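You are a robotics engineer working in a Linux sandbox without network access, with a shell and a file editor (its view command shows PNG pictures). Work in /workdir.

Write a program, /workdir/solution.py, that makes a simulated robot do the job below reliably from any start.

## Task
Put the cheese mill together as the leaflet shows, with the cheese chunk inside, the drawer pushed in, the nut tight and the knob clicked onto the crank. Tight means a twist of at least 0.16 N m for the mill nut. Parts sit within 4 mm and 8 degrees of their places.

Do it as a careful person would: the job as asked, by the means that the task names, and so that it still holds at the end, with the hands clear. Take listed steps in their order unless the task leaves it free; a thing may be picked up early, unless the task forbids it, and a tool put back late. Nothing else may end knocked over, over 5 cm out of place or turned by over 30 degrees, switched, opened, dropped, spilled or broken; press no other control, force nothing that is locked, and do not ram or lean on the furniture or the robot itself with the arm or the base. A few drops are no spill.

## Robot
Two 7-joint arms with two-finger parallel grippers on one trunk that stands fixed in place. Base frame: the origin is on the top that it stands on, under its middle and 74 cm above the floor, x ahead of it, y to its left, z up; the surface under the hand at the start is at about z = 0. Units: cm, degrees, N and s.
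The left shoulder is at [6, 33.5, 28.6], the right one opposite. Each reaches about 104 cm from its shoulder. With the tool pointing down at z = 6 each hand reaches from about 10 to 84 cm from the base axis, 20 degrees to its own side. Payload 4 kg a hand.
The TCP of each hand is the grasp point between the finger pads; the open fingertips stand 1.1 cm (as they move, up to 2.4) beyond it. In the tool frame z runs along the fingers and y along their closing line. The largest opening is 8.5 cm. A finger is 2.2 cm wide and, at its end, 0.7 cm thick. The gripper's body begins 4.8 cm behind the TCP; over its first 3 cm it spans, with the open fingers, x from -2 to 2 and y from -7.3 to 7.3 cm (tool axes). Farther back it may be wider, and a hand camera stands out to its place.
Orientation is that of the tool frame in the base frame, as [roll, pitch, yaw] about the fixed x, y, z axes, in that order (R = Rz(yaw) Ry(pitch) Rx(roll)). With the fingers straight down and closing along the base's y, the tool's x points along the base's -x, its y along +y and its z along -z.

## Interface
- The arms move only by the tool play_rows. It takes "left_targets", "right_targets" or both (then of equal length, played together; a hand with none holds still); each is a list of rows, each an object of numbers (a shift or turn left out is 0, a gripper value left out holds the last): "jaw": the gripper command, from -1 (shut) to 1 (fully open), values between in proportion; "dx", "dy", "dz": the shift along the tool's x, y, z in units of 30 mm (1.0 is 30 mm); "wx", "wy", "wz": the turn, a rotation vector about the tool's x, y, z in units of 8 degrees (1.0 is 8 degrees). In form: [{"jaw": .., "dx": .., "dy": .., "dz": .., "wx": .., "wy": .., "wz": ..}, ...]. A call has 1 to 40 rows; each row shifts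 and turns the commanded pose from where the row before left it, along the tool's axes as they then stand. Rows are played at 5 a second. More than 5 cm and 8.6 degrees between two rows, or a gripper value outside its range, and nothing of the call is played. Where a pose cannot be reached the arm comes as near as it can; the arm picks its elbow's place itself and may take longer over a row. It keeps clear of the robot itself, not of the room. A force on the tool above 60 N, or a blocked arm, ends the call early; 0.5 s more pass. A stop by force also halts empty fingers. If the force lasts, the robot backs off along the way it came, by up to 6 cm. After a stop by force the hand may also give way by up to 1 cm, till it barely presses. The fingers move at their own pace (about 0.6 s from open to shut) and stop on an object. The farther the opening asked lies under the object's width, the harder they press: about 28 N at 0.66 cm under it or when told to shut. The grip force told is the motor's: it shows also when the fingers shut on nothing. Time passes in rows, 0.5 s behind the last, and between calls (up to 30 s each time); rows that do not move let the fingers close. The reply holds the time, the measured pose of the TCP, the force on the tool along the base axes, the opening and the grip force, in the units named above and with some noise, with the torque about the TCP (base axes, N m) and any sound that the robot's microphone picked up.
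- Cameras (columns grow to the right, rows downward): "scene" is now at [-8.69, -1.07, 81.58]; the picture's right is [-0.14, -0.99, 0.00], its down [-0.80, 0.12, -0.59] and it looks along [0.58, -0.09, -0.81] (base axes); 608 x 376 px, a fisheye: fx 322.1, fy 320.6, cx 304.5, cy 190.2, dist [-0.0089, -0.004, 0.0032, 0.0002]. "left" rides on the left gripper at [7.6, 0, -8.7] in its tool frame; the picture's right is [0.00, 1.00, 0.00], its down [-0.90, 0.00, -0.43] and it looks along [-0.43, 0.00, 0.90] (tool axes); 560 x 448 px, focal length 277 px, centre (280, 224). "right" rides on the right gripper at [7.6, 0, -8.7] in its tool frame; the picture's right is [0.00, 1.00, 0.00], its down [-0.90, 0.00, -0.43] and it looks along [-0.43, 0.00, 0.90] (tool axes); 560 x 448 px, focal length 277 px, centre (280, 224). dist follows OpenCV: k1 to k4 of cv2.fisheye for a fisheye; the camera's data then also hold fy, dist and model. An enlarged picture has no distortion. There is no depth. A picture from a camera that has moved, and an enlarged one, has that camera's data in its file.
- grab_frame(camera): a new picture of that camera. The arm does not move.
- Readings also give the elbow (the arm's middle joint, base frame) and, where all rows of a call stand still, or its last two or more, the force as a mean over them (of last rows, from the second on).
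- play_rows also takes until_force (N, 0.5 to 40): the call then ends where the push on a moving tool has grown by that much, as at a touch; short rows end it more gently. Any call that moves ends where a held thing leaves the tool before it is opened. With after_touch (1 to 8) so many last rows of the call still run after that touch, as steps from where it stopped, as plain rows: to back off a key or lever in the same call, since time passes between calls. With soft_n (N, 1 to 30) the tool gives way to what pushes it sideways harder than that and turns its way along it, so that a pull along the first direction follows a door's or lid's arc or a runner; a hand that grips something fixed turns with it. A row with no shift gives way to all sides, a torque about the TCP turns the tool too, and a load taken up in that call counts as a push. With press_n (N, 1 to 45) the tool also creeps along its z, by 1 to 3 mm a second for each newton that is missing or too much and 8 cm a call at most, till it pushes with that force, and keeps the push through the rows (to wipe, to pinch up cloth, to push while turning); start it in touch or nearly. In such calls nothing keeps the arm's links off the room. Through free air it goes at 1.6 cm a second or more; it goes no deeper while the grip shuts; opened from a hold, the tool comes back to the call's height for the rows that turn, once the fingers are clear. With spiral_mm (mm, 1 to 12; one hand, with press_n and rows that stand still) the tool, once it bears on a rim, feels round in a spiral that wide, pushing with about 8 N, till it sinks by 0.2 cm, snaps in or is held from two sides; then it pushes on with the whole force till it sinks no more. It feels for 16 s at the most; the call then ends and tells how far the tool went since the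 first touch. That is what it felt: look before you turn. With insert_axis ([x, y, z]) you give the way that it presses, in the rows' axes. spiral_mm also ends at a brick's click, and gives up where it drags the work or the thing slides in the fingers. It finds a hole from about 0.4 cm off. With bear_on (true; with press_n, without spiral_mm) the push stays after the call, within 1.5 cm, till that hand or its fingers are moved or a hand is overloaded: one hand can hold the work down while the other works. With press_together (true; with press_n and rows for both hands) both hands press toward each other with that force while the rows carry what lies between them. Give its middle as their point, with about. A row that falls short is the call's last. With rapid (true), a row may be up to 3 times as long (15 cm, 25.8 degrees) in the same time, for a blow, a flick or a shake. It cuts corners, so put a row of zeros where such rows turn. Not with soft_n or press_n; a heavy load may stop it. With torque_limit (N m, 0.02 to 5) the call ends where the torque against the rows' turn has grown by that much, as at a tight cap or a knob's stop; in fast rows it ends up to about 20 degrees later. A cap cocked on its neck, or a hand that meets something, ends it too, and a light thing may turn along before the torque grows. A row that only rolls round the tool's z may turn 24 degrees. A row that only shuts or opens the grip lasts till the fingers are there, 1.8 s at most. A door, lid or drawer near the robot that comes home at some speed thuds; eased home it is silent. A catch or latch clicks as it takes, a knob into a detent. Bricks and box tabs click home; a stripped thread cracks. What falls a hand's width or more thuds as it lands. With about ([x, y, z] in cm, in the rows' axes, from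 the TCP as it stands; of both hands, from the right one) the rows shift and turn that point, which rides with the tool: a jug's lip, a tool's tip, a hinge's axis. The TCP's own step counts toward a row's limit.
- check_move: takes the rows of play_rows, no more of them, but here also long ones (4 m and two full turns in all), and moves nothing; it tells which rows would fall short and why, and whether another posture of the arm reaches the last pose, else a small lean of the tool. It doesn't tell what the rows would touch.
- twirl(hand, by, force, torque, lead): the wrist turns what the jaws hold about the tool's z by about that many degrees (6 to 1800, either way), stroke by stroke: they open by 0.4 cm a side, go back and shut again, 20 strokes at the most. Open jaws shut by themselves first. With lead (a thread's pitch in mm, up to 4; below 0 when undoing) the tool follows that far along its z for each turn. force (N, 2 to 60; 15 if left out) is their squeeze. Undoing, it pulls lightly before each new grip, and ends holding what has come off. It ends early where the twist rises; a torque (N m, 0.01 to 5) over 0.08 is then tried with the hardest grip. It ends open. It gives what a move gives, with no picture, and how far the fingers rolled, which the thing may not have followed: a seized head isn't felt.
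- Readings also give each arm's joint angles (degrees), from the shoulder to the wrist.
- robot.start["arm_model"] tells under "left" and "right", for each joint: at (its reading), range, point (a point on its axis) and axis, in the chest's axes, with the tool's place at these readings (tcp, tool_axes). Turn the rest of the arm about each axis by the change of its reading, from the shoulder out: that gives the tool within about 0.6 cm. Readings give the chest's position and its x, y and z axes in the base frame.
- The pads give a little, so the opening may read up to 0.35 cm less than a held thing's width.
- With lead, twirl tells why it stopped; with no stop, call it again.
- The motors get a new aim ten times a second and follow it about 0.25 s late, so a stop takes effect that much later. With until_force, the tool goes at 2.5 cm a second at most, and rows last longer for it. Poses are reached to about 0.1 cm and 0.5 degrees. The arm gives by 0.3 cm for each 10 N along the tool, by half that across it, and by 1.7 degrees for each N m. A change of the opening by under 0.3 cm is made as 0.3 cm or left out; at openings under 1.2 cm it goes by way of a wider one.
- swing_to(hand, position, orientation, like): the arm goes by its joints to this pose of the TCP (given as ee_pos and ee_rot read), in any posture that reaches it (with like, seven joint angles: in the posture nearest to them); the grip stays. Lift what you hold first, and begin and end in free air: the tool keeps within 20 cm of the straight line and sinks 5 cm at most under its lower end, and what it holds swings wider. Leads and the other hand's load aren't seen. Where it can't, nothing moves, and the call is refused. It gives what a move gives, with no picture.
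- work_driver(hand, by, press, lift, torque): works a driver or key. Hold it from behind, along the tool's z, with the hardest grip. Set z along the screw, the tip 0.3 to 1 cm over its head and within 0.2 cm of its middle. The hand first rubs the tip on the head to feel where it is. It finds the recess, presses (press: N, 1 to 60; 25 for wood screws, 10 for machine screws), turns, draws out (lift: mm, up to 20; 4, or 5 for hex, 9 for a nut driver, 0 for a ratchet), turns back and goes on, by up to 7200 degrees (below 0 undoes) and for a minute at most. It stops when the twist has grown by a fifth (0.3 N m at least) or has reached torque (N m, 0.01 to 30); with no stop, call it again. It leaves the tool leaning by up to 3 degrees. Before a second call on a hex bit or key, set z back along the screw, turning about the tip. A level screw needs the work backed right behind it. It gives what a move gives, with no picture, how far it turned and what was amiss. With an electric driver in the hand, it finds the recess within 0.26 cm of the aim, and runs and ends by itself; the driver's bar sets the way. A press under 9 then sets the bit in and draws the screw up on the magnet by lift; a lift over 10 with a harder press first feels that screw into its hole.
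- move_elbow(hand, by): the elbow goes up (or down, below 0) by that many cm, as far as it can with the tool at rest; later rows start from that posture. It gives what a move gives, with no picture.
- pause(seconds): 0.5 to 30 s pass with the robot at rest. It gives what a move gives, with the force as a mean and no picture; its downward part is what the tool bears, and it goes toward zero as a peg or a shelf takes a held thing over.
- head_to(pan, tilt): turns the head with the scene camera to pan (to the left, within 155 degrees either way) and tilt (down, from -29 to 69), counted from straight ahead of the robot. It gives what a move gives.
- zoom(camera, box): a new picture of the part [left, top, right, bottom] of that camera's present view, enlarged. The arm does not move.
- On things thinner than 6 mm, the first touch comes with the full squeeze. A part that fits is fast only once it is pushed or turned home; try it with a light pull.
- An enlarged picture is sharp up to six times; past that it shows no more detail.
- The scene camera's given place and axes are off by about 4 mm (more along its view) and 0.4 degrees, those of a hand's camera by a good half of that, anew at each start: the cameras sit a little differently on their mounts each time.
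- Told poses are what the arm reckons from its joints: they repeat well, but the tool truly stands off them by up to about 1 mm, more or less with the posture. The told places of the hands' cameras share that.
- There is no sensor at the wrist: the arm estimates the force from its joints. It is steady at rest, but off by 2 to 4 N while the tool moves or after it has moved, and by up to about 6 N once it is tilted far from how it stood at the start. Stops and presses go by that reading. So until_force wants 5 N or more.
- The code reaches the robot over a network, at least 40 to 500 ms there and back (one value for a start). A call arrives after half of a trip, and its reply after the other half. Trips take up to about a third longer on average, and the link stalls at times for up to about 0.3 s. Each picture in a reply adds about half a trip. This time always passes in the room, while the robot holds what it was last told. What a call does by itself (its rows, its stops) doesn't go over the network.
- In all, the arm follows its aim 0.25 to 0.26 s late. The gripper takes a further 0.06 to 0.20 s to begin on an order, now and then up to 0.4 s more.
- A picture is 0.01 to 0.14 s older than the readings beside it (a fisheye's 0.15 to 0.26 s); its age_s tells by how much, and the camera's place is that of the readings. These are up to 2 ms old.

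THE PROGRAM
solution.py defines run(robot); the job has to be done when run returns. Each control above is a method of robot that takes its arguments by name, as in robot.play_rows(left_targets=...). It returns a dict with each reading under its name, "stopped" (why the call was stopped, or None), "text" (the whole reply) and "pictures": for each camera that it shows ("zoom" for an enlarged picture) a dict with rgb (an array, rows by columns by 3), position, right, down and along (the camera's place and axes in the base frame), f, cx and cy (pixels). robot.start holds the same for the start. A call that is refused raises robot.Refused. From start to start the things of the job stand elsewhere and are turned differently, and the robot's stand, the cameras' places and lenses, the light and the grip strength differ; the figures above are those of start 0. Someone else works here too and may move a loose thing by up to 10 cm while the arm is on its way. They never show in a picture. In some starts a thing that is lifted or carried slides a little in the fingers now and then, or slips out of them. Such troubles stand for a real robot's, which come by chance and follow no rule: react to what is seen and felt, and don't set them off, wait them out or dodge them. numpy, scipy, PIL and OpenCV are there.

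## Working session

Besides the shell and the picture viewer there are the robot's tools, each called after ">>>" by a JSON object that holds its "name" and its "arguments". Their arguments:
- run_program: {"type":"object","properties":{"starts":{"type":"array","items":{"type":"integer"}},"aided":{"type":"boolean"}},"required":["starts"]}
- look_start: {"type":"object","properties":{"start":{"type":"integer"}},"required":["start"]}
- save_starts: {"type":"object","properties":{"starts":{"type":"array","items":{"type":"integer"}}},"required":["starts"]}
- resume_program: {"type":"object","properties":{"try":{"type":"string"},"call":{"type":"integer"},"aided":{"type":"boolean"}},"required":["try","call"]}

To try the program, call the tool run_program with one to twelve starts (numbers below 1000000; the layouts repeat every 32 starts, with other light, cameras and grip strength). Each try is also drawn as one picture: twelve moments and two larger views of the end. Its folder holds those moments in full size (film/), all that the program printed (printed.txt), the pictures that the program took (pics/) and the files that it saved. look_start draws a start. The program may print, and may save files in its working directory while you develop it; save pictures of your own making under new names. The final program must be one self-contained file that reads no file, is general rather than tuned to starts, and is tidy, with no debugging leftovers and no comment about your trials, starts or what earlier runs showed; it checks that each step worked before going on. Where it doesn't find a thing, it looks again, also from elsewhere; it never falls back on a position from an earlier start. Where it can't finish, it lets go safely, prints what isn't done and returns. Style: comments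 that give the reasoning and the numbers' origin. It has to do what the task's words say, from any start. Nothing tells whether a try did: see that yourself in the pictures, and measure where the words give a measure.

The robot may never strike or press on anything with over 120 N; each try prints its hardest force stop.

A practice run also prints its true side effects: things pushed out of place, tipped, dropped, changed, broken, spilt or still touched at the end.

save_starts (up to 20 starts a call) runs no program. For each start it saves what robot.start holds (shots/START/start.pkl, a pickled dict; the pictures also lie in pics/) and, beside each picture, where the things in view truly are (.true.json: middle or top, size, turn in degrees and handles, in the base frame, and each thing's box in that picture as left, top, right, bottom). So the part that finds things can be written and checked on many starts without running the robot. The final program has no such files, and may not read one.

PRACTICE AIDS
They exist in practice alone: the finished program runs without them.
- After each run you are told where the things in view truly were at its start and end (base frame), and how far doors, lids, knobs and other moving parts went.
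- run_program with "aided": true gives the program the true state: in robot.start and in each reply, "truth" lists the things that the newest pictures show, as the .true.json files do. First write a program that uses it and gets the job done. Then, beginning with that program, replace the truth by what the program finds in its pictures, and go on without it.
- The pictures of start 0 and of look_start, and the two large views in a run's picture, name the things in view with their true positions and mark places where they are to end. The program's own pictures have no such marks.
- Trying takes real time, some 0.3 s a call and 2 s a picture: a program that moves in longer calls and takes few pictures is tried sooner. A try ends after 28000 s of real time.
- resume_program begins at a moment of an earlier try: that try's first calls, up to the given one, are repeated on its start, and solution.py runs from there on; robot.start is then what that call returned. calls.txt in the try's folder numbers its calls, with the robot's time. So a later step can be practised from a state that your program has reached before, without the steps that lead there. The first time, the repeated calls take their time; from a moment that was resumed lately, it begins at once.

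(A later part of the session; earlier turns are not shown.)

```bash
cd /workdir; cat w/src/e_arm.py w/src/f_plan.py
```

```text
# ---------------------------------------------------------------------- the arm's geometry

WIDEST = 8.5
# Folded up and back, an arm is above 65 cm, out of the head's view and of the other arm's way.
# Its elbow is turned a little inward, as a wall may stand right beside the shoulder.
PARKED = np.array([-4, -25, -11, 75, 0, 75, 0.0])


def tip_at(opening):
    """How far the fingertips stand beyond the TCP; they swing forward as they shut."""
    return np.interp(opening, [0, 1.6, 4.2, 7.4, WIDEST], [2.4, 2.35, 2.1, 1.4, 1.05])


def hand_balls(opening):
    """Balls (x, y, z, radius) in the tool frame that cover gripper, camera and wrist."""
    y, z = opening / 2, tip_at(opening)
    pad = [(x, y + 0.4, z - 0.42, 0.42) for x in (-0.72, 0, 0.72)]
    pad += [(x, y + 0.7, z - back, 0.7) for x in (-0.45, 0.45) for back in (1.2, 2.2, 3.2)]
    links = [ball for x in (-1.1, 1.1) for ball in ((x, y + 0.9, z - 4.4, 0.9), (x, y / 2 + 1.1, z - 6.5, 1))]
    links += [(0, y + 2, z - 5, 1.5), (0, y / 2 + 3.6, z - 7.3, 1.5), (0, 5.5, -8, 1.7)]
    half = np.array(pad + links + [(0, 1.8, -6.9, 2), (0, 2.3, -9, 2.4), (5.2, 2.3, -15, 2.9)])
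    body = [(0, 0, -6.7, 2), (0, 0, -11.5, 4.2), (0, 0, -15.5, 4.9), (0, 0, -20, 5.2), (0, 0, -25, 5.4),
            (0, 0, -31, 6.3)]
    fittings = [(7.8, 0, -9.9, 2.1), (5.2, 0, -11.3, 1.1), (-4.2, 0, -9.4, 2), (-4.2, 0, -11, 2)]
    return np.vstack([half, half * [1, -1, 1, 1], body, fittings])


def load_balls(name, in_hand):
    """Balls in the tool frame along the edges of a held part."""
    points = SHAPES[name].points
    points = apply(in_hand, points[::1 + len(points) // 50])
    return np.c_[points, np.full(len(points), 0.3)]


def placed(balls, poses):
    """The balls at each of an array of poses."""
    centres = balls[:, :3] @ np.swapaxes(poses[..., :3, :3], -1, -2) + poses[..., None, :3, 3]
    return np.concatenate([centres, np.broadcast_to(balls[:, 3:], centres[..., :1].shape)], -1)


def finger_shape(opening):
    """What the gripper hides from its own camera, in the tool frame."""
    y, z = opening / 2, tip_at(opening)
    finger = [block(-1.18, 1.18, y - 0.08, y + 1.4, z - 3.8, z + 0.08), block(-2, 2, y, y + 3.2, -8, z - 3.6)]
    other = [block(*np.c_[s.low, s.high].ravel(), at=pose(yaw=180)) for s in finger]
    return Shape(*finger, *other, block(-1.9, 1.9, -5, 5, -9, -4.8))


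def rod(a, b, radius):
    """A cylinder from a to b as a shape with its pose."""
    length, along = np.linalg.norm(b - a), unit(b - a)
    return (Shape(turned((radius, -0.7 * radius), (radius, length + 0.7 * radius))),
            pose(a, bearing(along), np.degrees(np.arccos(along[2]))))


class Arm:
    """Kinematics from the robot's own arm model, for many postures at once."""

    def __init__(self, model, chest):
        self.zero, self.range = np.array(model['at']), np.array(model['range'])
        self.points = apply(chest, model['point'])
        self.axes = unit(np.array(model['axis'])) @ chest[:3, :3].T
        self.skews = np.array([np.cross(np.eye(3), a) for a in self.axes])
        self.tool = np.eye(4)
        self.tool[:3] = np.c_[np.transpose(model['tool_axes']), model['tcp']]
        self.tool = chest @ self.tool

    def forward(self, q):
        """Tool poses, and each joint's point and axis."""
        R, t = np.tile(np.eye(3), (len(q), 1, 1)), np.zeros((len(q), 3))
        points, axes = [], []
        for angle, point, axis, K in zip(np.radians(q - self.zero).T, self.points, self.axes, self.skews):
            points.append(R @ point + t)
            axes.append(R @ axis)
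            angle = angle[:, None, None]
            R = R @ (np.eye(3) + np.sin(angle) * K + (1 - np.cos(angle)) * (K @ K))
            t = points[-1] - R @ point
        T = np.tile(np.eye(4), (len(q), 1, 1))
        T[:, :3, :3], T[:, :3, 3] = R, t
        return T @ self.tool, np.stack(points, 1), np.stack(axes, 1)

    def pose_at(self, q):
        return self.forward(q[None])[0][0]

    def approach(self, q, targets, rounds):
        """Least joint motion toward the targets, which is also how the robot follows rows.
        Gives the postures and their misses; a radian counts as 30 cm, the hand's length."""
        for _ in range(rounds):
            T, points, axes = self.forward(q)
            sine = np.cross(T[:, :3, :3], targets[:, :3, :3], axis=1).sum(2) / 2
            cosine = ((T[:, :3, :3] * targets[:, :3, :3]).sum((1, 2)) - 1) / 2
            turn = unit(sine) * np.arctan2(np.linalg.norm(sine, axis=1), cosine)[:, None]
            miss = np.c_[targets[:, :3, 3] - T[:, :3, 3], 30 * turn][..., None]
            J = np.concatenate([np.cross(axes, T[:, None, :3, 3] - points), 30 * axes], 2)
            step = np.degrees(J @ np.linalg.solve(np.swapaxes(J, 1, 2) @ J + np.eye(6), miss))[..., 0]
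            q = q + step * np.minimum(1, 35 / np.abs(step).max(1, keepdims=True).clip(1e-9))
        return q, np.linalg.norm(miss, axis=(1, 2))

    def postures(self, targets):
        """Postures that reach the targets, with several elbow swivels and both bends of the
        wrist. Gives each one's target number and joint angles."""
        out = targets[:, :3, 3] - 31 * targets[:, :3, 2] - self.points[1]
        near = np.flatnonzero(np.linalg.norm(out, axis=1) < 73)     # upper arm 42, forearm 31.5
        index, swivel = np.repeat(near, 5), np.tile([-70, -35, 0, 35, 70], len(near))
        q = np.tile([0, 30, 0, 85, 0, 60, 0.0], (len(index), 1))
        q[:, 0] = bearing(out[index].T) * self.axes[0, 2] + swivel / 2
        q[:, 2] = swivel
        q, _ = self.approach(q, targets[index], 16)
        index, q = np.tile(index, 2), np.vstack([q, q * [1, 1, 1, 1, 1, -1, 1] + [0, 0, 0, 0, 180, 0, 180]])
        q, miss = self.approach(q, targets[index], 4)
        q = wrap(q)
        good = (miss < 0.1) & (self.slack(q).min(1) > 0) & (q[:, 1] > -60)
        return index[good], q[good]

    def slack(self, q):
        """Degrees left to each joint's nearer limit."""
        return np.minimum(q - self.range[:, 0], self.range[:, 1] - q)

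    def strain(self, q):
        """A cost for postures near a limit, with a straight wrist or elbow (where rows turn the
        joints fast), or far swivelled."""
        tight = np.c_[self.slack(q) / 25, np.abs(q[:, 5]) / 25, q[:, 3] / 35]
        return ((1 - tight).clip(0) ** 2).sum(1) * 2 + np.abs(q[:, [2, 4, 6]]) @ [0.003, 0.003, 0.001]

    def spine(self, q):
        """Tool poses, and points along hand (4), forearm (5) and upper arm (6) from the TCP back."""
        T, points, _ = self.forward(q)
        ends = [T[:, :3, 3] - 4 * T[:, :3, 2], points[:, 5], points[:, 3], points[:, 1]]
        parts = [np.linspace(a, b, n, endpoint=False, axis=1) for a, b, n in zip(ends, ends[1:], (4, 5, 6))]
        return T, np.concatenate(parts, 1)

    def links(self, q):
        """The arm above its foot as shapes with poses."""
        T, points, _ = self.forward(q[None])
        ends = [*points[0, [1, 3, 5]], T[0, :3, 3] - 4 * T[0, :3, 2]]
        return [rod(a, b, radius) for a, b, radius in zip(ends, ends[1:], (5.2, 5.2, 8))]


# --------------------------------------------------------------------------------- planning

@dataclass
class Grip:
    """A way to take a part, in the part's own frame."""
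    point: tuple        # the point that lies between the pads
    width: float
    lines: list         # directions of the closing lines that hold it
    floor: float        # the fingertips stay above this: its flange, or what stands round its seat
    tilts: tuple = ()   # least, best and greatest tilt of the hand at the seat
    leans: tuple = (0, 180)     # it is only for a part that leans by so much

    @property
    def opening(self):
        """The opening with which the part is approached and let go: three times its place's error."""
        return min(self.width + 1.3, WIDEST)

    @property
    def on_wall(self):
        return self.width < 0.6


def across(*angles):
    return [pose(yaw=angle + turn)[:3, 0] for angle in angles for turn in (0, 180)]


ANY, ENDS = across(*range(0, 180, 15)), [(0, 0, 1), (0, 0, -1)]
UPRIGHT, FALLEN, OVERTURNED = (0, 20), (20, 180), (120, 180)
# A part's first grip takes it to its seat; the others get it out of a tight spot or set it up
# after a fall. At a tilt of 35 to 45 the camera looks straight down, where errors of height do no
# harm, and the spindle passes in front of the gripper. The nut is screwed along the tool.
GRIPS = {
    'drawer': [Grip((0.2, 0, 1.7), 5.8, across(90), 0, (-35, 35, 60)), Grip((2.9, 0, 2.3), 5.8, across(90), 0),
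               Grip((-3.78, 0, 2.7), 0.3, across(0), 0.6, leans=UPRIGHT),
               *(Grip((0.3, y, 2.7), 0.3, across(90), 0.6, leans=UPRIGHT) for y in (-2.75, 2.75)),
               *(Grip((0, y, z), 7.9, across(0), 0, leans=FALLEN) for z in (2.6, 0.8) for y in (-2.2, 2.2))],
    'disc': [Grip((0, 0, 1.3), 1.6, ANY, 0.15, (35, 45, 60), UPRIGHT),
             Grip((0, 0, 0.1), 7.4, ANY, 0, leans=OVERTURNED)],
    'cheese': [Grip((0, 0, 2.4), 4.1, across(90), 1.1, (-20, 35, 60)), Grip((0, 0, 2.4), 1.84, across(0), 0)],
    'barrel': [Grip((0, 0, 5.2), 7.4, ANY, 3, (20, 35, 60)), Grip((0, 0, 6.4), 7.4, ANY, 0),
               *(Grip((0, 0, z), 7.4, ANY, 0, leans=FALLEN) for z in (3.5, 0.6)),
               Grip((-2.7, 0, 3.5), 7, ENDS, 0, leans=FALLEN)],
    'plate': [Grip((0, 0, 5.5), 1.5, across(0, 60, 120), 4, (0, 35, 60))],
    'lid': [Grip((0, 0, 2.2), 4.78, ANY, 1.25, (0, 35, 45), UPRIGHT),
            Grip((0, 0, 0.9), 7.52, ANY, 0, leans=FALLEN)],
    # The crank's hub holds firmly only in line with the flats of its hexagon.
    'crank': [Grip((0, 0, 0.8), 2.85, across(60, 120), 0, (0, 0, 20), UPRIGHT),
              *(Grip((x, 0, 0.3), 1.3, across(90), -0.1) for x in (3, 5.4)),
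              *(Grip((0, y, 0.5), 1.03, ENDS, 0) for y in (-1, 1))],
    'nut': [Grip((0, 0, 1.2), 2.66, ANY, 0, (0, 0, 0)), Grip((0, 0, 1.6), 2.66, ANY, 0, leans=FALLEN)],
    'knob': [Grip((0, 0, 2.2), 2.5, ANY, 0, (0, 0, 0)), Grip((0, 0, 1.55), 3.1, ENDS, 0)],
}
TILTS = (0, 10, 20, 35, 45, 60, -10, -20, -35, -45)
BITE = 0.9          # the gripped point lies this far behind the fingertips
HOVER = 14          # swings begin and end this far above a part on the table
DRAWER_SLIDE = 2.6  # from a centimetre before the slot to where the fingers must let go ...
DRAWER_PUSH = 6.45  # ... which leaves this much to be pushed
# The cost of a degree of each joint with a part in the hand: joints 5 and 6 tip it.
CARRYING = np.array([1, 1, 1, 1, 3, 3, 1]) / 600
# What to keep from each thing: about twice the error of its place. The leaflet and the wall
# are at first only known from the head's camera.
MARGINS = {'mill': 0.15, 'leaflet': 3, 'wall': 2.5, 'post': 0.7, 'head': 3, 'left foot': 2, 'right foot': 2}


class Scene:
    """Where the things are believed to be."""

    def __init__(self):
        self.shapes = {**SHAPES, 'mill': MILL, 'leaflet': LEAFLET, 'post': POST, 'head': HEAD,
                       'left foot': ARM_FOOT, 'right foot': ARM_FOOT}
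        self.poses = {'post': pose(), 'head': pose()}
        self.margins = dict(MARGINS)
        self.seated, self.handled, self.table = set(), set(), None

    def things(self, but=()):
        return [(self.shapes[name], T) for name, T in self.poses.items() if name not in but]

    def seat(self, name):
        """Where a part belongs. The knob goes with the crank, which can turn."""
        return (self.poses['crank'] @ inv(SEATS['crank']) if name == 'knob' else self.poses['mill']) @ SEATS[name]

    def loose(self):
        return [name for name in ORDER if name in self.poses and name not in self.seated]

    def clearance(self, balls, skip=(), target=None):
        """The room that each set of balls has beyond the margins, up to 4; below 0 it collides.
        The `target`, a shape with its pose, is what the fingers close round: it has no margin."""
        points, radii = balls[..., :3].reshape(-1, 3), balls[..., 3].ravel()
        # The fingertips may come down to the table; all that is thicker keeps 7 mm from it.
        room = np.where(points[:, 2] < radii + 0.7 * (radii > 1), -1.0, 4.0)
        things = [(self.shapes[name], T, 0.05 if name in self.seated else self.margins.get(name, 0.5))
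                  for name, T in self.poses.items() if name not in skip]
        for shape, T, margin in things + ([(*target, 0.05)] if target else []):
            reach = shape.radius + radii + margin + 4
            i = np.flatnonzero(((points - apply(T, shape.middle)) ** 2).sum(1) < reach ** 2)
            room[i] = np.minimum(room[i], shape.distance(T, points[i]) - radii[i] - margin)
        return room.reshape(balls.shape[:-1]).min(-1)


@dataclass
class Grasp:
    name: str
    grip: Grip
    line: np.ndarray
    tilt: float
    slant: float        # how far the way out goes back along the hand as it rises

    def pose(self, T):
        """The hand's pose on the part when that lies at T."""
        point, t = apply(T, self.grip.point), np.radians(self.tilt)
        # The lower corner of a tilted pad (2.2 wide) keeps 2.5 mm from the floor.
        floor = T[2, 3] + self.grip.floor if lean(T) < 20 else 0
        point[2] = max(point[2], floor + 0.25 + BITE * np.cos(t) + 1.1 * abs(np.sin(t)))
        G = tool(point, bearing(T[:3, :3] @ self.line) + 90, self.tilt)
        return G @ pose((0, 0, BITE - tip_at(self.grip.width)))

    def path(self, T):
        """The way down to it. At its corner the fingertips are 2.5 cm above the part."""
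        G = self.pose(T)
        rise = apply(T, SHAPES[self.name].corners)[:, 2].max() + 2.5 - apply(G, (0, 0, tip_at(WIDEST)))[2]
        return path_through(G, (0, 0, rise), (*(-self.slant * G[:2, 2]), HOVER))

    def checks(self, T):
        """The options for the clearance of that way. A grip on a wall puts a finger inside the part."""
        return dict(skip=[self.name], target=None if self.grip.on_wall else (SHAPES[self.name], T))


def path_through(T, *offsets):
    """Poses along straight stretches from T by way of the offsets, reversed so as to end at T."""
    corners = np.array([(0, 0, 0), *offsets], float)
    shifts = [a + (b - a) * k / 5 for a, b in zip(corners, corners[1:]) for k in range(5)] + [corners[-1]]
    return np.array([moved(T, shift) for shift in shifts[::-1]])


def peek_shift(name, T):
    """The level shift, away from the camera's side, that shows the seat beside the held part."""
    back = unit(np.cross(T[:3, 1], [0, 0, 1]))
    return back * ({'crank': 3.5, 'cheese': 2.0}.get(name) or SHAPES[name].corners[:, 0].max() + 1.6)


def entry_rise(name):
    """How far above its seat a part clears the spindle, even if it has slid down by a centimetre."""
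    return SPINDLE_TOP + 1.4 - SEATS[name][2, 3]


@dataclass
class Plan:
    hand: object
    grasp: Grasp
    posture: np.ndarray     # above the part
    stands: list            # the poses in which the part may be put on the table; None for its seat


class Planner:
    def __init__(self, scene, hands):
        self.scene, self.hands = scene, hands

    def other(self, hand):
        return next(h for h in self.hands if h is not hand)

    def effort(self, hand, postures):
        """A cost for the way to each posture, for which the other arm has to be folded away."""
        way = np.abs(postures - hand.q)
        return (way @ CARRYING if hand.holds else way.max(1) / 300) + np.abs(self.other(hand).q - PARKED).max() / 300

    def room(self, hand, q, balls=None, beside=PARKED, **options):
        """Clearance of the arm, and of the balls at its tool, in each posture: from the things,
        from its own upper arm and from the other arm, which stands in the posture `beside`."""
        T, spine = hand.arm.spine(q)
        other = self.other(hand).arm.spine(beside[None])[1][0]
        # The tubes have a radius of 4.6 and the hand of about 8; the rest is a margin.
        tubes = np.concatenate([spine, np.full((*spine.shape[:2], 1), 6)], 2)
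        front = tubes[:, 4:8] if balls is None else np.concatenate([tubes[:, 4:8], placed(balls, T)], 1)
        # The elbow has to pass a wall as near as the shoulder stands, so it asks for no room to spare.
        elbow = 4 * (self.scene.clearance(tubes[:, 8:13], **options) + 0.5)
        folded = np.linalg.norm(spine[:, :3, None] - spine[:, None, 10:], axis=3).min((1, 2))
        crossed = np.linalg.norm(spine[:, :, None] - other, axis=3).min((1, 2))
        return np.min([self.scene.clearance(front, **options), elbow, folded - 16, crossed - 16], 0)

    def stations(self, paths, opening, hands, **options):
        """For each hand, the postures from which rows can follow the paths without touching
        anything: their path numbers, costs and joint angles."""
        room = self.scene.clearance(placed(hand_balls(opening), paths), **options).min(1)
        free = np.flatnonzero(room > 0)
        found = {}
        for hand in hands:
            allowed = np.array([i for i in free if not hand.was_refused(paths[i, 0])], int)
            index, start = hand.arm.postures(paths[allowed, 0])
            index, q = allowed[index], start
            good, cost, least = np.ones(len(q), bool), np.zeros(len(q)), room[index]
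            for k in np.linspace(0, paths.shape[1] - 1, 4).round().astype(int):
                q, miss = hand.arm.approach(q, paths[index, k], 5 if k else 1)
                good &= (miss < 0.1) & (hand.arm.slack(q).min(1) > 5)
                cost = np.maximum(cost, hand.arm.strain(q))
                least = np.minimum(least, self.room(hand, q, **options))
            good &= least > 0
            found[hand] = index[good], (cost + 0.4 * (2.5 - least).clip(0))[good], start[good]
        return found

    def can_follow(self, hand, path, opening, **options):
        """Whether rows can follow a path from where the hand is."""
        q = [hand.q[None]]
        for T in path:
            q.append(hand.arm.approach(q[-1], T[None], 4)[0])
        q = np.vstack(q[1:])
        return (gap_between(hand.arm.pose_at(q[-1]), path[-1])[0] < 0.1 and hand.arm.slack(q).min() > 2
                and self.room(hand, q, hand_balls(opening), **options).min() > -0.2)

    def routes(self, hand, start, end, balls, **options):
        """Lists of postures between which joint motion keeps 2 cm more than the margins (or what
        the ends keep): the direct way first, then ways by one posture in between."""
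        need = min(2.0, self.room(hand, np.array([start, end]), balls, **options).min()) - 0.4

        def clear(a, b):
            q = np.linspace(a, b, 3 + int(np.abs(b - a).max() / 3))
            return self.room(hand, q, balls, **options).min() > need

        if clear(start, end):
            yield [end]
        middle, random = (start + end) / 2, np.random.default_rng(0)
        vias = middle + random.normal(size=(120, 7)) * random.uniform(8, 45, (120, 1))
        vias = np.vstack([vias, np.linspace(middle, PARKED, 5)[1:]])
        vias = vias[(hand.arm.slack(vias).min(1) > 5) & (self.room(hand, vias, balls, **options) > 2)]
        for via in sorted(vias, key=lambda q: np.abs(q - middle).sum()):
            if clear(start, via) and clear(via, end):
                yield [via, end]

    def reach(self, paths, opening, hands, costs=None, **options):
        """The cheapest (hand, path, posture) that a hand can get to, or None."""
        choices = []
        for hand, (index, cost, q) in self.stations(np.array(paths), opening, hands, **options).items():
            cost = cost + self.effort(hand, q) + (0 if costs is None else np.array(costs)[index])
            choices += [(c, hand, paths[i], posture) for c, i, posture in zip(cost, index, q)]
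        choices.sort(key=lambda c: c[0])
        return next(((hand, path, q) for _, hand, path, q in choices[:12]
                     if any(self.routes(hand, hand.q, q, hand.balls()))), None)

    def delivery(self, name, T, to_seat):
        """The hand's way to the pose T, in which it lets go of a part."""
        if not to_seat:
            return path_through(T, (0, 0, HOVER))
        if name == 'drawer':
            out = self.scene.poses['mill'][:3, 0] * DRAWER_SLIDE
            return path_through(T, out, out + [0, 0, HOVER])
        up = np.array([0, 0, entry_rise(name)])
        return path_through(T, up, up + peek_shift(name, T) + [0, 0, 0.6])

    def picks(self, name, grip, T):
        """The grasps of one grip on a part that lies at T, and the hands' stations for them; or None."""
        grasps = [Grasp(name, grip, line, tilt, slant)
                  for line in grip.lines if abs(T[2, :3] @ line) < 0.15 and grip.leans[0] <= lean(T) <= grip.leans[1]
                  for tilt in TILTS if abs(tilt) <= 20 or not grip.on_wall
                  for slant in ((0, 10) if abs(tilt) >= 20 else (0,))]
        if not grasps:
            return None
        paths = np.array([grasp.path(T) for grasp in grasps])
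        # The lifted part has to get out along the same way, no closer to anything than it lies.
        load = placed(load_balls(name, np.eye(4)), paths @ inv(paths[:, -1:]) @ T)
        room = self.scene.clearance(load + [0, 0, 0.5, 0], skip=[name])
        free = np.flatnonzero(room.min(1) > np.minimum(room[:, -1], 0) - 0.4)
        grasps = [grasps[i] for i in free]
        stations = grasps and self.stations(paths[free], grip.opening, self.hands, **grasps[0].checks(T))
        return (grasps, stations) if grasps and any(len(s[0]) for s in stations.values()) else None

    def transfer(self, T, picks, goals, to_seat):
        """The cheapest plan that takes a part from T to one of the goals by one of the picks, or None."""
        grasps, starts = picks
        name, grip = grasps[0].name, grasps[0].grip
        # Over the table the hand may also be rolled, by up to 50 degrees.
        least, best, most, roll = (*grip.tilts, 0.15) if to_seat else (-60, 0, 75, 0.77)
        ends, pairs = {}, []
        for i in np.unique(np.concatenate([index for index, _, _ in starts.values()])):
            held = inv(T) @ grasps[i].pose(T)
            for E in (goal @ held for goal in goals):
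                tilt = np.degrees(np.arctan2(E[2, 0], -E[2, 2]))
                if least - 3 < tilt < most + 3 and abs(E[2, 1]) < roll:
                    k = ends.setdefault(tuple(np.round(E[:3].ravel(), 2)), (len(ends), E))[0]
                    pairs.append((i, k, abs(tilt - best) / 40 + 0.3 * (grasps[i].tilt < 0) + grasps[i].slant / 50))
        if not pairs:
            return None
        table = np.full((len(grasps), len(ends)), np.inf)
        for i, k, cost in pairs:
            table[i, k] = cost
        paths = np.array([self.delivery(name, E, to_seat) for _, E in ends.values()])
        hands, choices = [hand for hand in self.hands if len(starts[hand][0])], []
        for hand, (k, end_cost, end) in self.stations(paths, grip.opening, hands, skip=[name]).items():
            i, cost, start = starts[hand]
            total = (table[np.ix_(i, k)] + (cost + self.effort(hand, start))[:, None] + end_cost
                     + np.abs(start[:, None] - end) @ CARRYING)
            for a, b in zip(*np.unravel_index(np.argsort(total, None)[:4], total.shape)):
                if total[a, b] < np.inf:
                    choices.append((total[a, b], hand, grasps[i[a]], start[a], end[b]))
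        for _, hand, grasp, start, end in sorted(choices, key=lambda c: c[0]):
            balls = np.vstack([hand_balls(grip.width), load_balls(name, inv(grasp.pose(T)) @ T)])
            if (any(self.routes(hand, hand.q, start, hand_balls(grip.opening)))
                    and any(self.routes(hand, start, end, balls, skip=[name]))):
                return Plan(hand, grasp, start, None if to_seat else goals)
        return None
```

```bash
cd /workdir; cat w/src/g_hand.py w/src/h_survey.py
```

```text
# ------------------------------------------------------------------------- working one hand

CAMERA = pose((7.6, 0, -8.7), pitch=-25.5) @ pose(yaw=90)   # right, down, along in the tool frame
TOUCH = 7           # N; the force reading is off by up to 4 N while the arm moves


class Hand:
    """One arm's controls, with its latest readings."""

    def __init__(self, robot, side, chest):
        self.robot, self.side = robot, side
        self.arm = Arm(robot.start['arm_model'][side], chest)
        self.mount = np.eye(4)      # the error of the camera's told place, in the tool frame
        self.refused = []           # poses to which the robot found no way
        self.holds, self.grip, self.in_hand = None, None, None
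        self.sound = ''             # the last thing that the microphone picked up
        self.read(robot.start)
        self.aim = self.pose

    def read(self, reply):
        roll, pitch, yaw = reply[f'{self.side}_ee_rot']
        self.pose = pose(reply[f'{self.side}_ee_pos'], yaw, pitch, roll)
        self.q = np.array(reply[f'{self.side}_joint angles'], float)
        self.force = np.array(reply[f'{self.side}_contact_force'], float)
        self.opening = reply[f'{self.side}_opening']
        return reply

    def call(self, control, **arguments):
        reply = self.read(getattr(self.robot, control)(**arguments))
        self.sound = next((line for line in reply['text'].splitlines() if line.startswith('heard')), self.sound)
        if self.holds and (self.opening < self.grip.width - 0.8 or 'left the tool' in (reply['stopped'] or '')):
            name, self.holds = self.holds, None
            raise Lost(f'the {name} slipped out of the fingers')
        return reply

    def play(self, rows, **options):
        """Play any number of rows; gives the last reply."""
        for k in range(0, len(rows), 40):
            reply = self.call('play_rows', **{f'{self.side}_targets': rows[k:k + 40]}, **options)
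            if reply['stopped']:
                break
        return reply

    def line(self, target, step=2.0, **options):
        """Go straight to a pose in rows of `step` cm and at most 5 degrees."""
        start = self.pose.copy()
        # The wrist sticks within 0.4 degrees of its aim; correcting that would only shake it.
        if gap_between(start, self.aim)[1] < 1:
            start[:3, :3] = self.aim[:3, :3]
        self.aim = target
        length, angle = gap_between(start, target)
        count = int(np.ceil(max(length / step, angle / 5, 1)))
        turn = twist_between(start, target)[3:] / count
        shift = (target[:3, 3] - start[:3, 3]) / count
        rows = []
        for k in range(count):
            axes = twisted(start, np.r_[0, 0, 0, k * turn])[:3, :3]
            values = np.r_[shift @ axes / 3, np.degrees(turn) / 8]
            rows.append(dict(zip(('dx', 'dy', 'dz', 'wx', 'wy', 'wz'), map(float, values))))
        return self.play(rows, **options)

    def go(self, target, step=2.0):
        """Go to a pose through free air."""
        # After a press, the first centimetres of a move only take the load off the arm.
        for _ in range(2):
            reply = self.line(target, step)
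            length = gap_between(self.pose, target)[0]
            if reply['stopped'] or length < 0.4:
                break
        if reply['stopped'] or length > 1:
            raise Trouble(f'the {self.side} arm stopped {length:.1f} cm short: {reply["stopped"]}')

    def settle(self, target, point=(0, 0, 0), within=0.04):
        """Bring a point that rides with the tool onto the vertical through its target. The
        joints stick and slip by about 1 mm, so only part of each miss is made up."""
        for _ in range(6):
            miss = apply(target, point) - apply(self.pose, point)
            if np.linalg.norm(miss * [1, 1, 0.4]) < within:
                break
            self.line(moved(target, self.pose[:3, 3] + 0.7 * miss - target[:3, 3]))

    def jaw(self, opening):
        self.play([{'jaw': float(np.clip(2 * opening / WIDEST - 1, -1, 1))}])

    def swing(self, end):
        """Go by the joints to a posture. The robot wants the tool to stay within 20 cm of the
        straight line and to sink by 5 cm at most, so a longer arc is made in halves."""
        start = self.q
        way = self.arm.forward(np.linspace(start, end, 15))[0][:, :3, 3]
        bulge = np.linalg.norm(way - np.linspace(way[0], way[-1], 15), axis=1).max()
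        if bulge > 14 or way[:, 2].min() < min(way[0, 2], way[-1, 2]) - 3:
            self.swing((start + end) / 2)
            self.swing(end)
            return
        T = self.arm.pose_at(end)
        angles = Rotation.from_matrix(T[:3, :3]).as_euler('xyz', degrees=True)
        try:
            reply = self.call('swing_to', hand=self.side, position=T[:3, 3].tolist(),
                              orientation=angles.tolist(), like=end.tolist())
        except self.robot.Refused as refusal:
            raise Barred(f'the {self.side} arm refused a swing: {refusal}') from None
        self.aim = T
        if reply['stopped'] or np.abs(self.q - end).max() > 12:
            raise Trouble(f'the {self.side} arm did not end its swing: {reply["stopped"]}')

    def was_refused(self, T):
        return any(length < 6 and angle < 40 for length, angle in (gap_between(T, U) for U in self.refused))

    def balls(self):
        balls = hand_balls(self.opening)
        return np.vstack([balls, load_balls(self.holds, self.in_hand)]) if self.holds else balls

    def look(self, point=None, radius=None):
        """A picture from the hand's camera: all of it, or enlarged around a point."""
        if point is None:
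            picture = self.robot.grab_frame(camera=self.side)['pictures'][self.side]
        else:
            x, y, depth = apply(inv(self.pose @ CAMERA), point)
            box = window(np.array([280, 224]) + 277 * np.array([x, y]) / depth, 277 * radius / depth, (560, 448))
            picture = self.robot.zoom(camera=self.side, box=box)['pictures']['zoom']
        return View(picture, self.pose @ self.mount @ inv(self.pose), [(finger_shape(self.opening), self.pose)])


def window(centre, radius, size):
    """A zoom box of the picture's proportions that holds a circle; pictures are sharp up to 6 times."""
    size = np.array(size)
    half = size / size.min() * np.clip(radius, size.min() / 12, size.min() / 2)
    centre = np.clip(centre, half, size - half)
    return [int(round(v)) for v in (*(centre - half), *(centre + half))]


def mount_error(tools, fits):
    """The error of a hand camera's told place, and the mill's pose, from fits of the mill in
    pictures taken at several rolls of the hand: the error turns with the hand, the mill does not."""
    upright = pose((*fits[0].pose[:2, 3], 0), bearing(fits[0].pose[:, 0]))
    # The task gives the camera's error as about 2 mm and 0.2 degrees; the mill stands on z = 0.
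    sigma = np.r_[[0.2] * 3, np.radians([0.2] * 3), 10, 10, 0.03, np.radians([0.15, 0.15, 20])]
    roots = [np.linalg.cholesky(fit.info + 1e-6 * np.eye(6)).T for fit in fits]

    def unpack(x):
        return twisted(CAMERA, x[:6]) @ inv(CAMERA), twisted(upright, x[6:])

    def misses(x):
        mount, mill = unpack(x)
        return np.concatenate([x / sigma] + [root @ twist_between(fit.pose, T @ inv(mount) @ inv(T) @ mill)
                                             for T, fit, root in zip(tools, fits, roots)])

    return unpack(least_squares(misses, np.zeros(12), x_scale=sigma).x)


# ------------------------------------------------------------------- keeping track of things

# Parts of the head's fisheye picture (608 x 376) that, enlarged, cover the table before it.
HEAD_BOXES = ([70, 60, 370, 360], [240, 60, 540, 360], [190, 30, 420, 260])
SURE = 0.5      # a fit counts when this share of its outline lies on edges in the picture


def turns_of(name, T, roughly):
    """The turns worth trying when a part is fitted again; from afar its two ends may be mixed up."""
    period = period_of(name, T)
    if period == 60 and roughly:
        return range(-24, 25, 8)
    return (0,) if not period else (0, -8, 8, 180, 172, 188) if roughly else (0, -8, 8)


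def fit_lying(view, name, T, reach, others, roughly=False):
    """Fit a part that lies within `reach` of T. On its side, a round part rocks by some degrees,
    and the knob may have tipped from its head onto its neck."""
    starts, loose = [T], {}
    if 45 < lean(T) < 160:
        starts += [settled(name, T, R) for R in RESTS[name] if roughly and 10 < abs(lean(R) - lean(T)) < 30]
        loose = dict(height=0.08, tip=4)
    best = likeliest(locate([view], SHAPES[name], U, reach, turns_of(name, U, roughly), others, **loose)
                     for U in starts)
    best.pose = spun_like(name, best.pose, T)
    return best


def homes(name, seat):
    """The poses of a part in its seat. Until the nut holds it, the crank may tip over the edge of the lid's boss."""
    return [seat @ pose((2.4, 0, 0), pitch=sag) @ pose((-2.4, 0, 0)) for sag in (0, 7, 14)[:3 if name == 'crank' else 1]]


def is_home(name, T, seat):
    """Whether a part that is seen at T is in its seat: the task's 4 mm and 8 degrees, and the error of a fit."""
    gaps = [gap_between(spun_like(name, T, home), home) for home in homes(name, seat)]
    return any(length < 0.5 and angle < 10 for length, angle in gaps)


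def is_apart(point, parts):
    """Whether a point is too far from all these (name, pose) to be one of them."""
    return all(np.linalg.norm((point - middle_of(name, T))[:2]) > 2.5 for name, T in parts)


def claim(candidates, taken):
    """Give each name its best candidate, the surest first, so that no spot is given twice."""
    chosen = {}
    for _, name, T in candidates:
        if name not in chosen and is_apart(middle_of(name, T), {**taken, **chosen}.items()):
            chosen[name] = T
    return chosen


class Workplace:
    """The two hands and the head, with what they know of the table."""

    def __init__(self, robot):
        self.robot, self.scene = robot, Scene()
        chest = np.eye(4)
        chest[:3] = np.c_[np.transpose(robot.start['chest axes']), robot.start['chest position']]
        self.hands = [Hand(robot, side, chest) for side in ('left', 'right')]
        for hand in self.hands:
            self.scene.poses[f'{hand.side} foot'] = pose((*hand.arm.points[0, :2], 0))
        self.planner = Planner(self.scene, self.hands)

    def travel(self, hand, q):
        """Bring a hand to a posture, with the other one folded away."""
        other = self.planner.other(hand)
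        if q is not PARKED:
            self.travel(other, PARKED)
        if np.abs(hand.q - q).max() < 3:
            return
        for skipped in (0, 2, 9):
            route = next(itertools.islice(self.planner.routes(hand, hand.q, q, hand.balls(), beside=other.q),
                                          skipped, None), None)
            if route is None:
                break
            try:
                for posture in route:
                    hand.swing(posture)
                return
            except Barred:
                continue
        hand.refused.append(hand.arm.pose_at(q))
        raise Barred(f'there is no free way for the {hand.side} arm')

    def head_views(self, pan, tilt):
        for hand in self.hands:
            self.travel(hand, PARKED)
        self.robot.head_to(pan=pan, tilt=tilt)
        return [self.head_zoom(box) for box in HEAD_BOXES]

    def head_zoom(self, box):
        arms = [link for hand in self.hands for link in hand.arm.links(hand.q)]
        fixtures = [(self.scene.shapes[n], self.scene.poses[n]) for n in ('post', 'left foot', 'right foot')]
        return View(self.robot.zoom(camera='scene', box=box)['pictures']['zoom'], blockers=arms + fixtures)

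    def find_furniture(self, views):
        """Find the table, the mill, the leaflet and the wall behind it."""
        scene = self.scene
        scene.table = Table(views)
        finders = [Finder(view, scene.table) for view in views]
        for name in ('mill', 'leaflet'):
            shape = scene.shapes[name]
            found = [f for finder in finders for f in finder.find(name, shape, [(pose(), 360)], 3)]
            if name == 'leaflet':
                # It is put up to be read from the mill's side.
                found = [f for f in found if apply(inv(f[1]), scene.poses['mill'][:3, 3])[0] > 0]
            if not found:
                raise Trouble(f'the {name} is not in view')
            T = max(found, key=lambda f: f[0])[1]
            view = max(views, key=lambda v: v.inside(v.project(apply(T, shape.points))).mean() + v.f / 1e4)
            # The mill looks much the same from its four sides.
            turns, reach = ((0, 90, 180, 270), 1) if name == 'mill' else ((0,), 4)
            fits = [locate([view], shape, T @ pose(yaw=turn), reach, (0, -3, 3)) for turn in turns]
            scene.poses[name] = max(fits, key=lambda f: f.support).pose
        scene.shapes['wall'], scene.poses['wall'] = scene.table.wall_behind(scene.poses['leaflet'])

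    def candidates(self, views, names):
        """(score, name, pose) for what looks like the named parts, the best first."""
        scene, found = self.scene, []
        finders = [Finder(view, scene.table, scene.things(but=('head', 'wall', *names))) for view in views]
        for name, finder in itertools.product(names, finders):
            # The parts are laid out upright, but for the knob, which lies on its side.
            rests = RESTS[name] if name in scene.handled else [RESTS[name][name == 'knob']]
            found += [(score, name, T) for score, T in
                      finder.find(name, SHAPES[name], [(R, period_of(name, R)) for R in rests]) if score > 0.35]
        return sorted(found, key=lambda c: -c[0])

    def spot(self, views, names):
        """Note where the named parts are, as far as the views show them."""
        if names:
            taken = {name: self.scene.poses[name] for name in self.scene.loose() if name not in names}
            self.scene.poses.update(claim(self.candidates(views, names), taken))

    def watch(self, hand):
        """Check the loose parts that the hand's camera shows well; any of them may have been moved."""
        view, doubtful = hand.look(), self.missing()
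        for name in self.scene.loose():
            shape, T = SHAPES[name], self.scene.poses[name]
            others = self.scene.things(but=(name, 'head'))
            shown = len(seen_edges(view, shape, T, others)) / len(shape.edges(T, view.eye))
            if shown > 0.6 and np.linalg.norm(T[:3, 3] - view.eye) < 45:
                fit = fit_lying(view, name, T, 2, others, roughly=True)
                if fit.support > SURE + 0.05:
                    self.scene.poses[name] = fit.pose
                else:
                    doubtful.append(name)
        self.spot([view], doubtful)

    def face(self, point, distance, tilts, headings=range(0, 360, 30)):
        """Bring the camera of whichever hand gets there best to face a point; gives that hand or None."""
        poses = [tool((0, 0, 0), heading, tilt) for tilt in tilts for heading in headings]
        paths = [moved(T, point - apply(T @ CAMERA, (0, 0, distance)))[None] for T in poses]
        for _ in range(3):
            choice = self.planner.reach(paths, WIDEST, self.hands, np.arange(len(paths)) // len(headings) / 2)
            if choice is None:
                break
            hand, _, posture = choice
            hand.jaw(WIDEST)
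            with contextlib.suppress(Barred):
                self.travel(hand, posture)
                return hand
        return None

    def sights(self, point, radius, hand=None):
        """Close pictures of a point, each from a new side; with a hand, the first from where that is."""
        headings = np.arange(0, 360, 30)
        for _ in range(3):
            hand = hand or self.face(point, 27, (0, 20, 35, 50), headings) or self.face(point, 40, (20, 45, 65), headings)
            if hand:
                yield hand.look(point, radius)
                hand, headings = None, bearing(hand.pose[:, 0]) + np.array([50, 70, 90, 110, -50, -70, -90, -110])

    def identify(self, name, point):
        """Look closely at a point from two sides, to tell whether the part is there and how it lies."""
        scene, shape = self.scene, SHAPES[name]
        views = list(itertools.islice(self.sights(point, shape.radius + 3), 2))
        others, fits = scene.things(but=['head']), []
        for _, _, T in self.candidates(views, [name])[:12]:
            if is_apart(middle_of(name, T), ((other, scene.poses[other]) for other in scene.loose())):
                fits.append(refine(views, shape, T, looseness(T), 0.4, others))
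                # It may also lean on something or lie on the mill's base plate.
                leaning = refine(views, shape, T, looseness(T, height=0.7, tip=8), 0.8, others)
                if leaning.support > fits[-1].support + 0.15:
                    fits.append(leaning)
        best = likeliest(fits)
        if best and best.support > SURE + 0.05:
            scene.poses[name] = best.pose
        return name in scene.poses

    def outlooks(self, near):
        """Views of the table: of the place where a part was last, then from the head, then from
        the hands over all those stretches that the arms' feet or tall things may hide."""
        scene = self.scene
        hand = self.face(near * [1, 1, 0], 40, (25, 45, 65))
        if hand:
            yield [hand.look()]
        yield self.head_views(0, 58)
        grid = itertools.product(*(np.linspace(18 - h, h - 18, int(np.ceil(h / 17))) for h in scene.table.half))
        for spot in sorted(apply(scene.table.pose, [(x, y, 0) for x, y in grid]), key=lambda p: np.linalg.norm(p - near)):
            hand = self.face(spot, 40, (25, 45, 65))
            if hand:
                yield [hand.look()]

    def search_for(self, name, last=None):
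        """Find a part that has fallen, has been moved or has not been seen yet; False if it is nowhere."""
        scene, tried = self.scene, []
        near = scene.poses.pop(name, scene.poses['mill'] if last is None else last)[:3, 3]
        # What slips over the mill may hang on the spindle.
        if name in scene.handled and np.linalg.norm((near - scene.seat(name)[:3, 3])[:2]) < 6:
            T = self.see_at_mill(name)
            if T is not None:
                scene.poses[name] = T
                return True
        for views in self.outlooks(near):
            self.spot(views, [other for other in self.missing() if other != name])
            for _, _, T in self.candidates(views, [name])[:4]:
                point = middle_of(name, T)
                if is_apart(point, tried + [(other, scene.poses[other]) for other in scene.loose()]):
                    tried.append((name, T))
                    if self.identify(name, point):
                        return True
        return False

    def measure_leaflet(self):
        """Parts may lie close under the leaflet, so a hand's camera measures it more finely."""
        scene, T = self.scene, self.scene.poses['leaflet']
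        hand = self.face(apply(T, (-4, 0, 8)), 42, (60, 45, 75), bearing(-T[:, 0]) + np.arange(-45, 46, 15))
        if hand:
            fit = locate([hand.look()], LEAFLET, T, 3, (0, -3, 3), scene.things(but=('leaflet', 'head')), level=3)
            if fit.support > SURE:
                scene.poses['leaflet'], scene.margins['leaflet'] = fit.pose, 1

    def missing(self):
        return [name for name in ORDER if name not in self.scene.poses]

    def survey(self):
        # The hands start low over the table; no thing on it is over 27 cm high.
        for hand in self.hands:
            hand.go(raised(hand.pose, max(40 - hand.pose[2, 3], 0)))
        views = self.head_views(0, 58)
        self.find_furniture(views)
        self.spot(views, ORDER)
        for hand in self.hands:
            self.calibrate(hand)
        self.measure_leaflet()

    def calibrate(self, hand):
        """Measure the mill, and the error of the hand's camera, from three sides."""
        above = self.scene.poses['mill'][:3, 3] + [0, 0, SPINDLE_TOP + 7]
        paths = [np.array([tool(above, heading + roll) for roll in (-90, -45, 0, 45, 90, 45, 0)])
                 for heading in range(0, 360, 30)]
        choice = self.planner.reach(paths, WIDEST, [hand])
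        if choice is None:
            raise Trouble(f'the {hand.side} hand cannot look at the mill')
        _, path, q = choice
        hand.jaw(WIDEST)
        self.travel(hand, q)
        hand.mount, tools, fits = np.eye(4), [], []
        for T in path[:5:2]:
            hand.go(T)
            mill, others = self.scene.poses['mill'], self.scene.things(but=('mill', 'head'))
            view = hand.look(apply(mill, (1, 0, 5)), 11)
            fit = locate([view], MILL, mill, 1.5, (0, -2, 2), others, height=0.3, tip=0.5)
            if fit.support < SURE:
                raise Trouble('the mill is not where the head saw it')
            tools.append(hand.pose)
            fits.append(fit)
        hand.mount, self.scene.poses['mill'] = mount_error(tools, fits)

    def inspect(self, hand, name, reach, roughly=False):
        """Fit a part in an enlarged picture, within `reach` of where it is believed to be."""
        T = self.scene.poses[name]
        view = hand.look(middle_of(name, T), SHAPES[name].radius + reach + 0.3)
        return fit_lying(view, name, T, reach, self.scene.things(but=(name, 'head')), roughly)

    def see_at_mill(self, name, hand=None):
        """Look for a part in and round its seat, from more sides as long as there is doubt; gives
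        its pose or None. One picture does not tell a part's height, so it is only enough
        when it is taken by the hand that has just felt the part into its seat."""
        shape, seat, views, fit = SHAPES[name], self.scene.seat(name), [], None
        others = self.scene.things(but=(name, 'head'))
        for view in self.sights(middle_of(name, seat), shape.radius + (1.2 if hand else 3), hand):
            views.append(view)
            starts = homes(name, seat)
            if len(views) > 1:
                turns = range(0, PERIOD.get(name, 1), 10)
                starts += [U for rise in (0, 0.8, 1.6) for U in search(view, shape, raised(seat, rise), 2, turns, others)]
            fits = [refine(views, shape, U, looseness(U, level=0.3, height=0.3, tip=3), 0.3, others) for U in starts]
            fit = likeliest(fits)
            if fit.support > SURE and (is_home(name, fit.pose, seat) if hand else len(views) > 1):
                break
        return fit.pose if fit and fit.support > SURE else None
```

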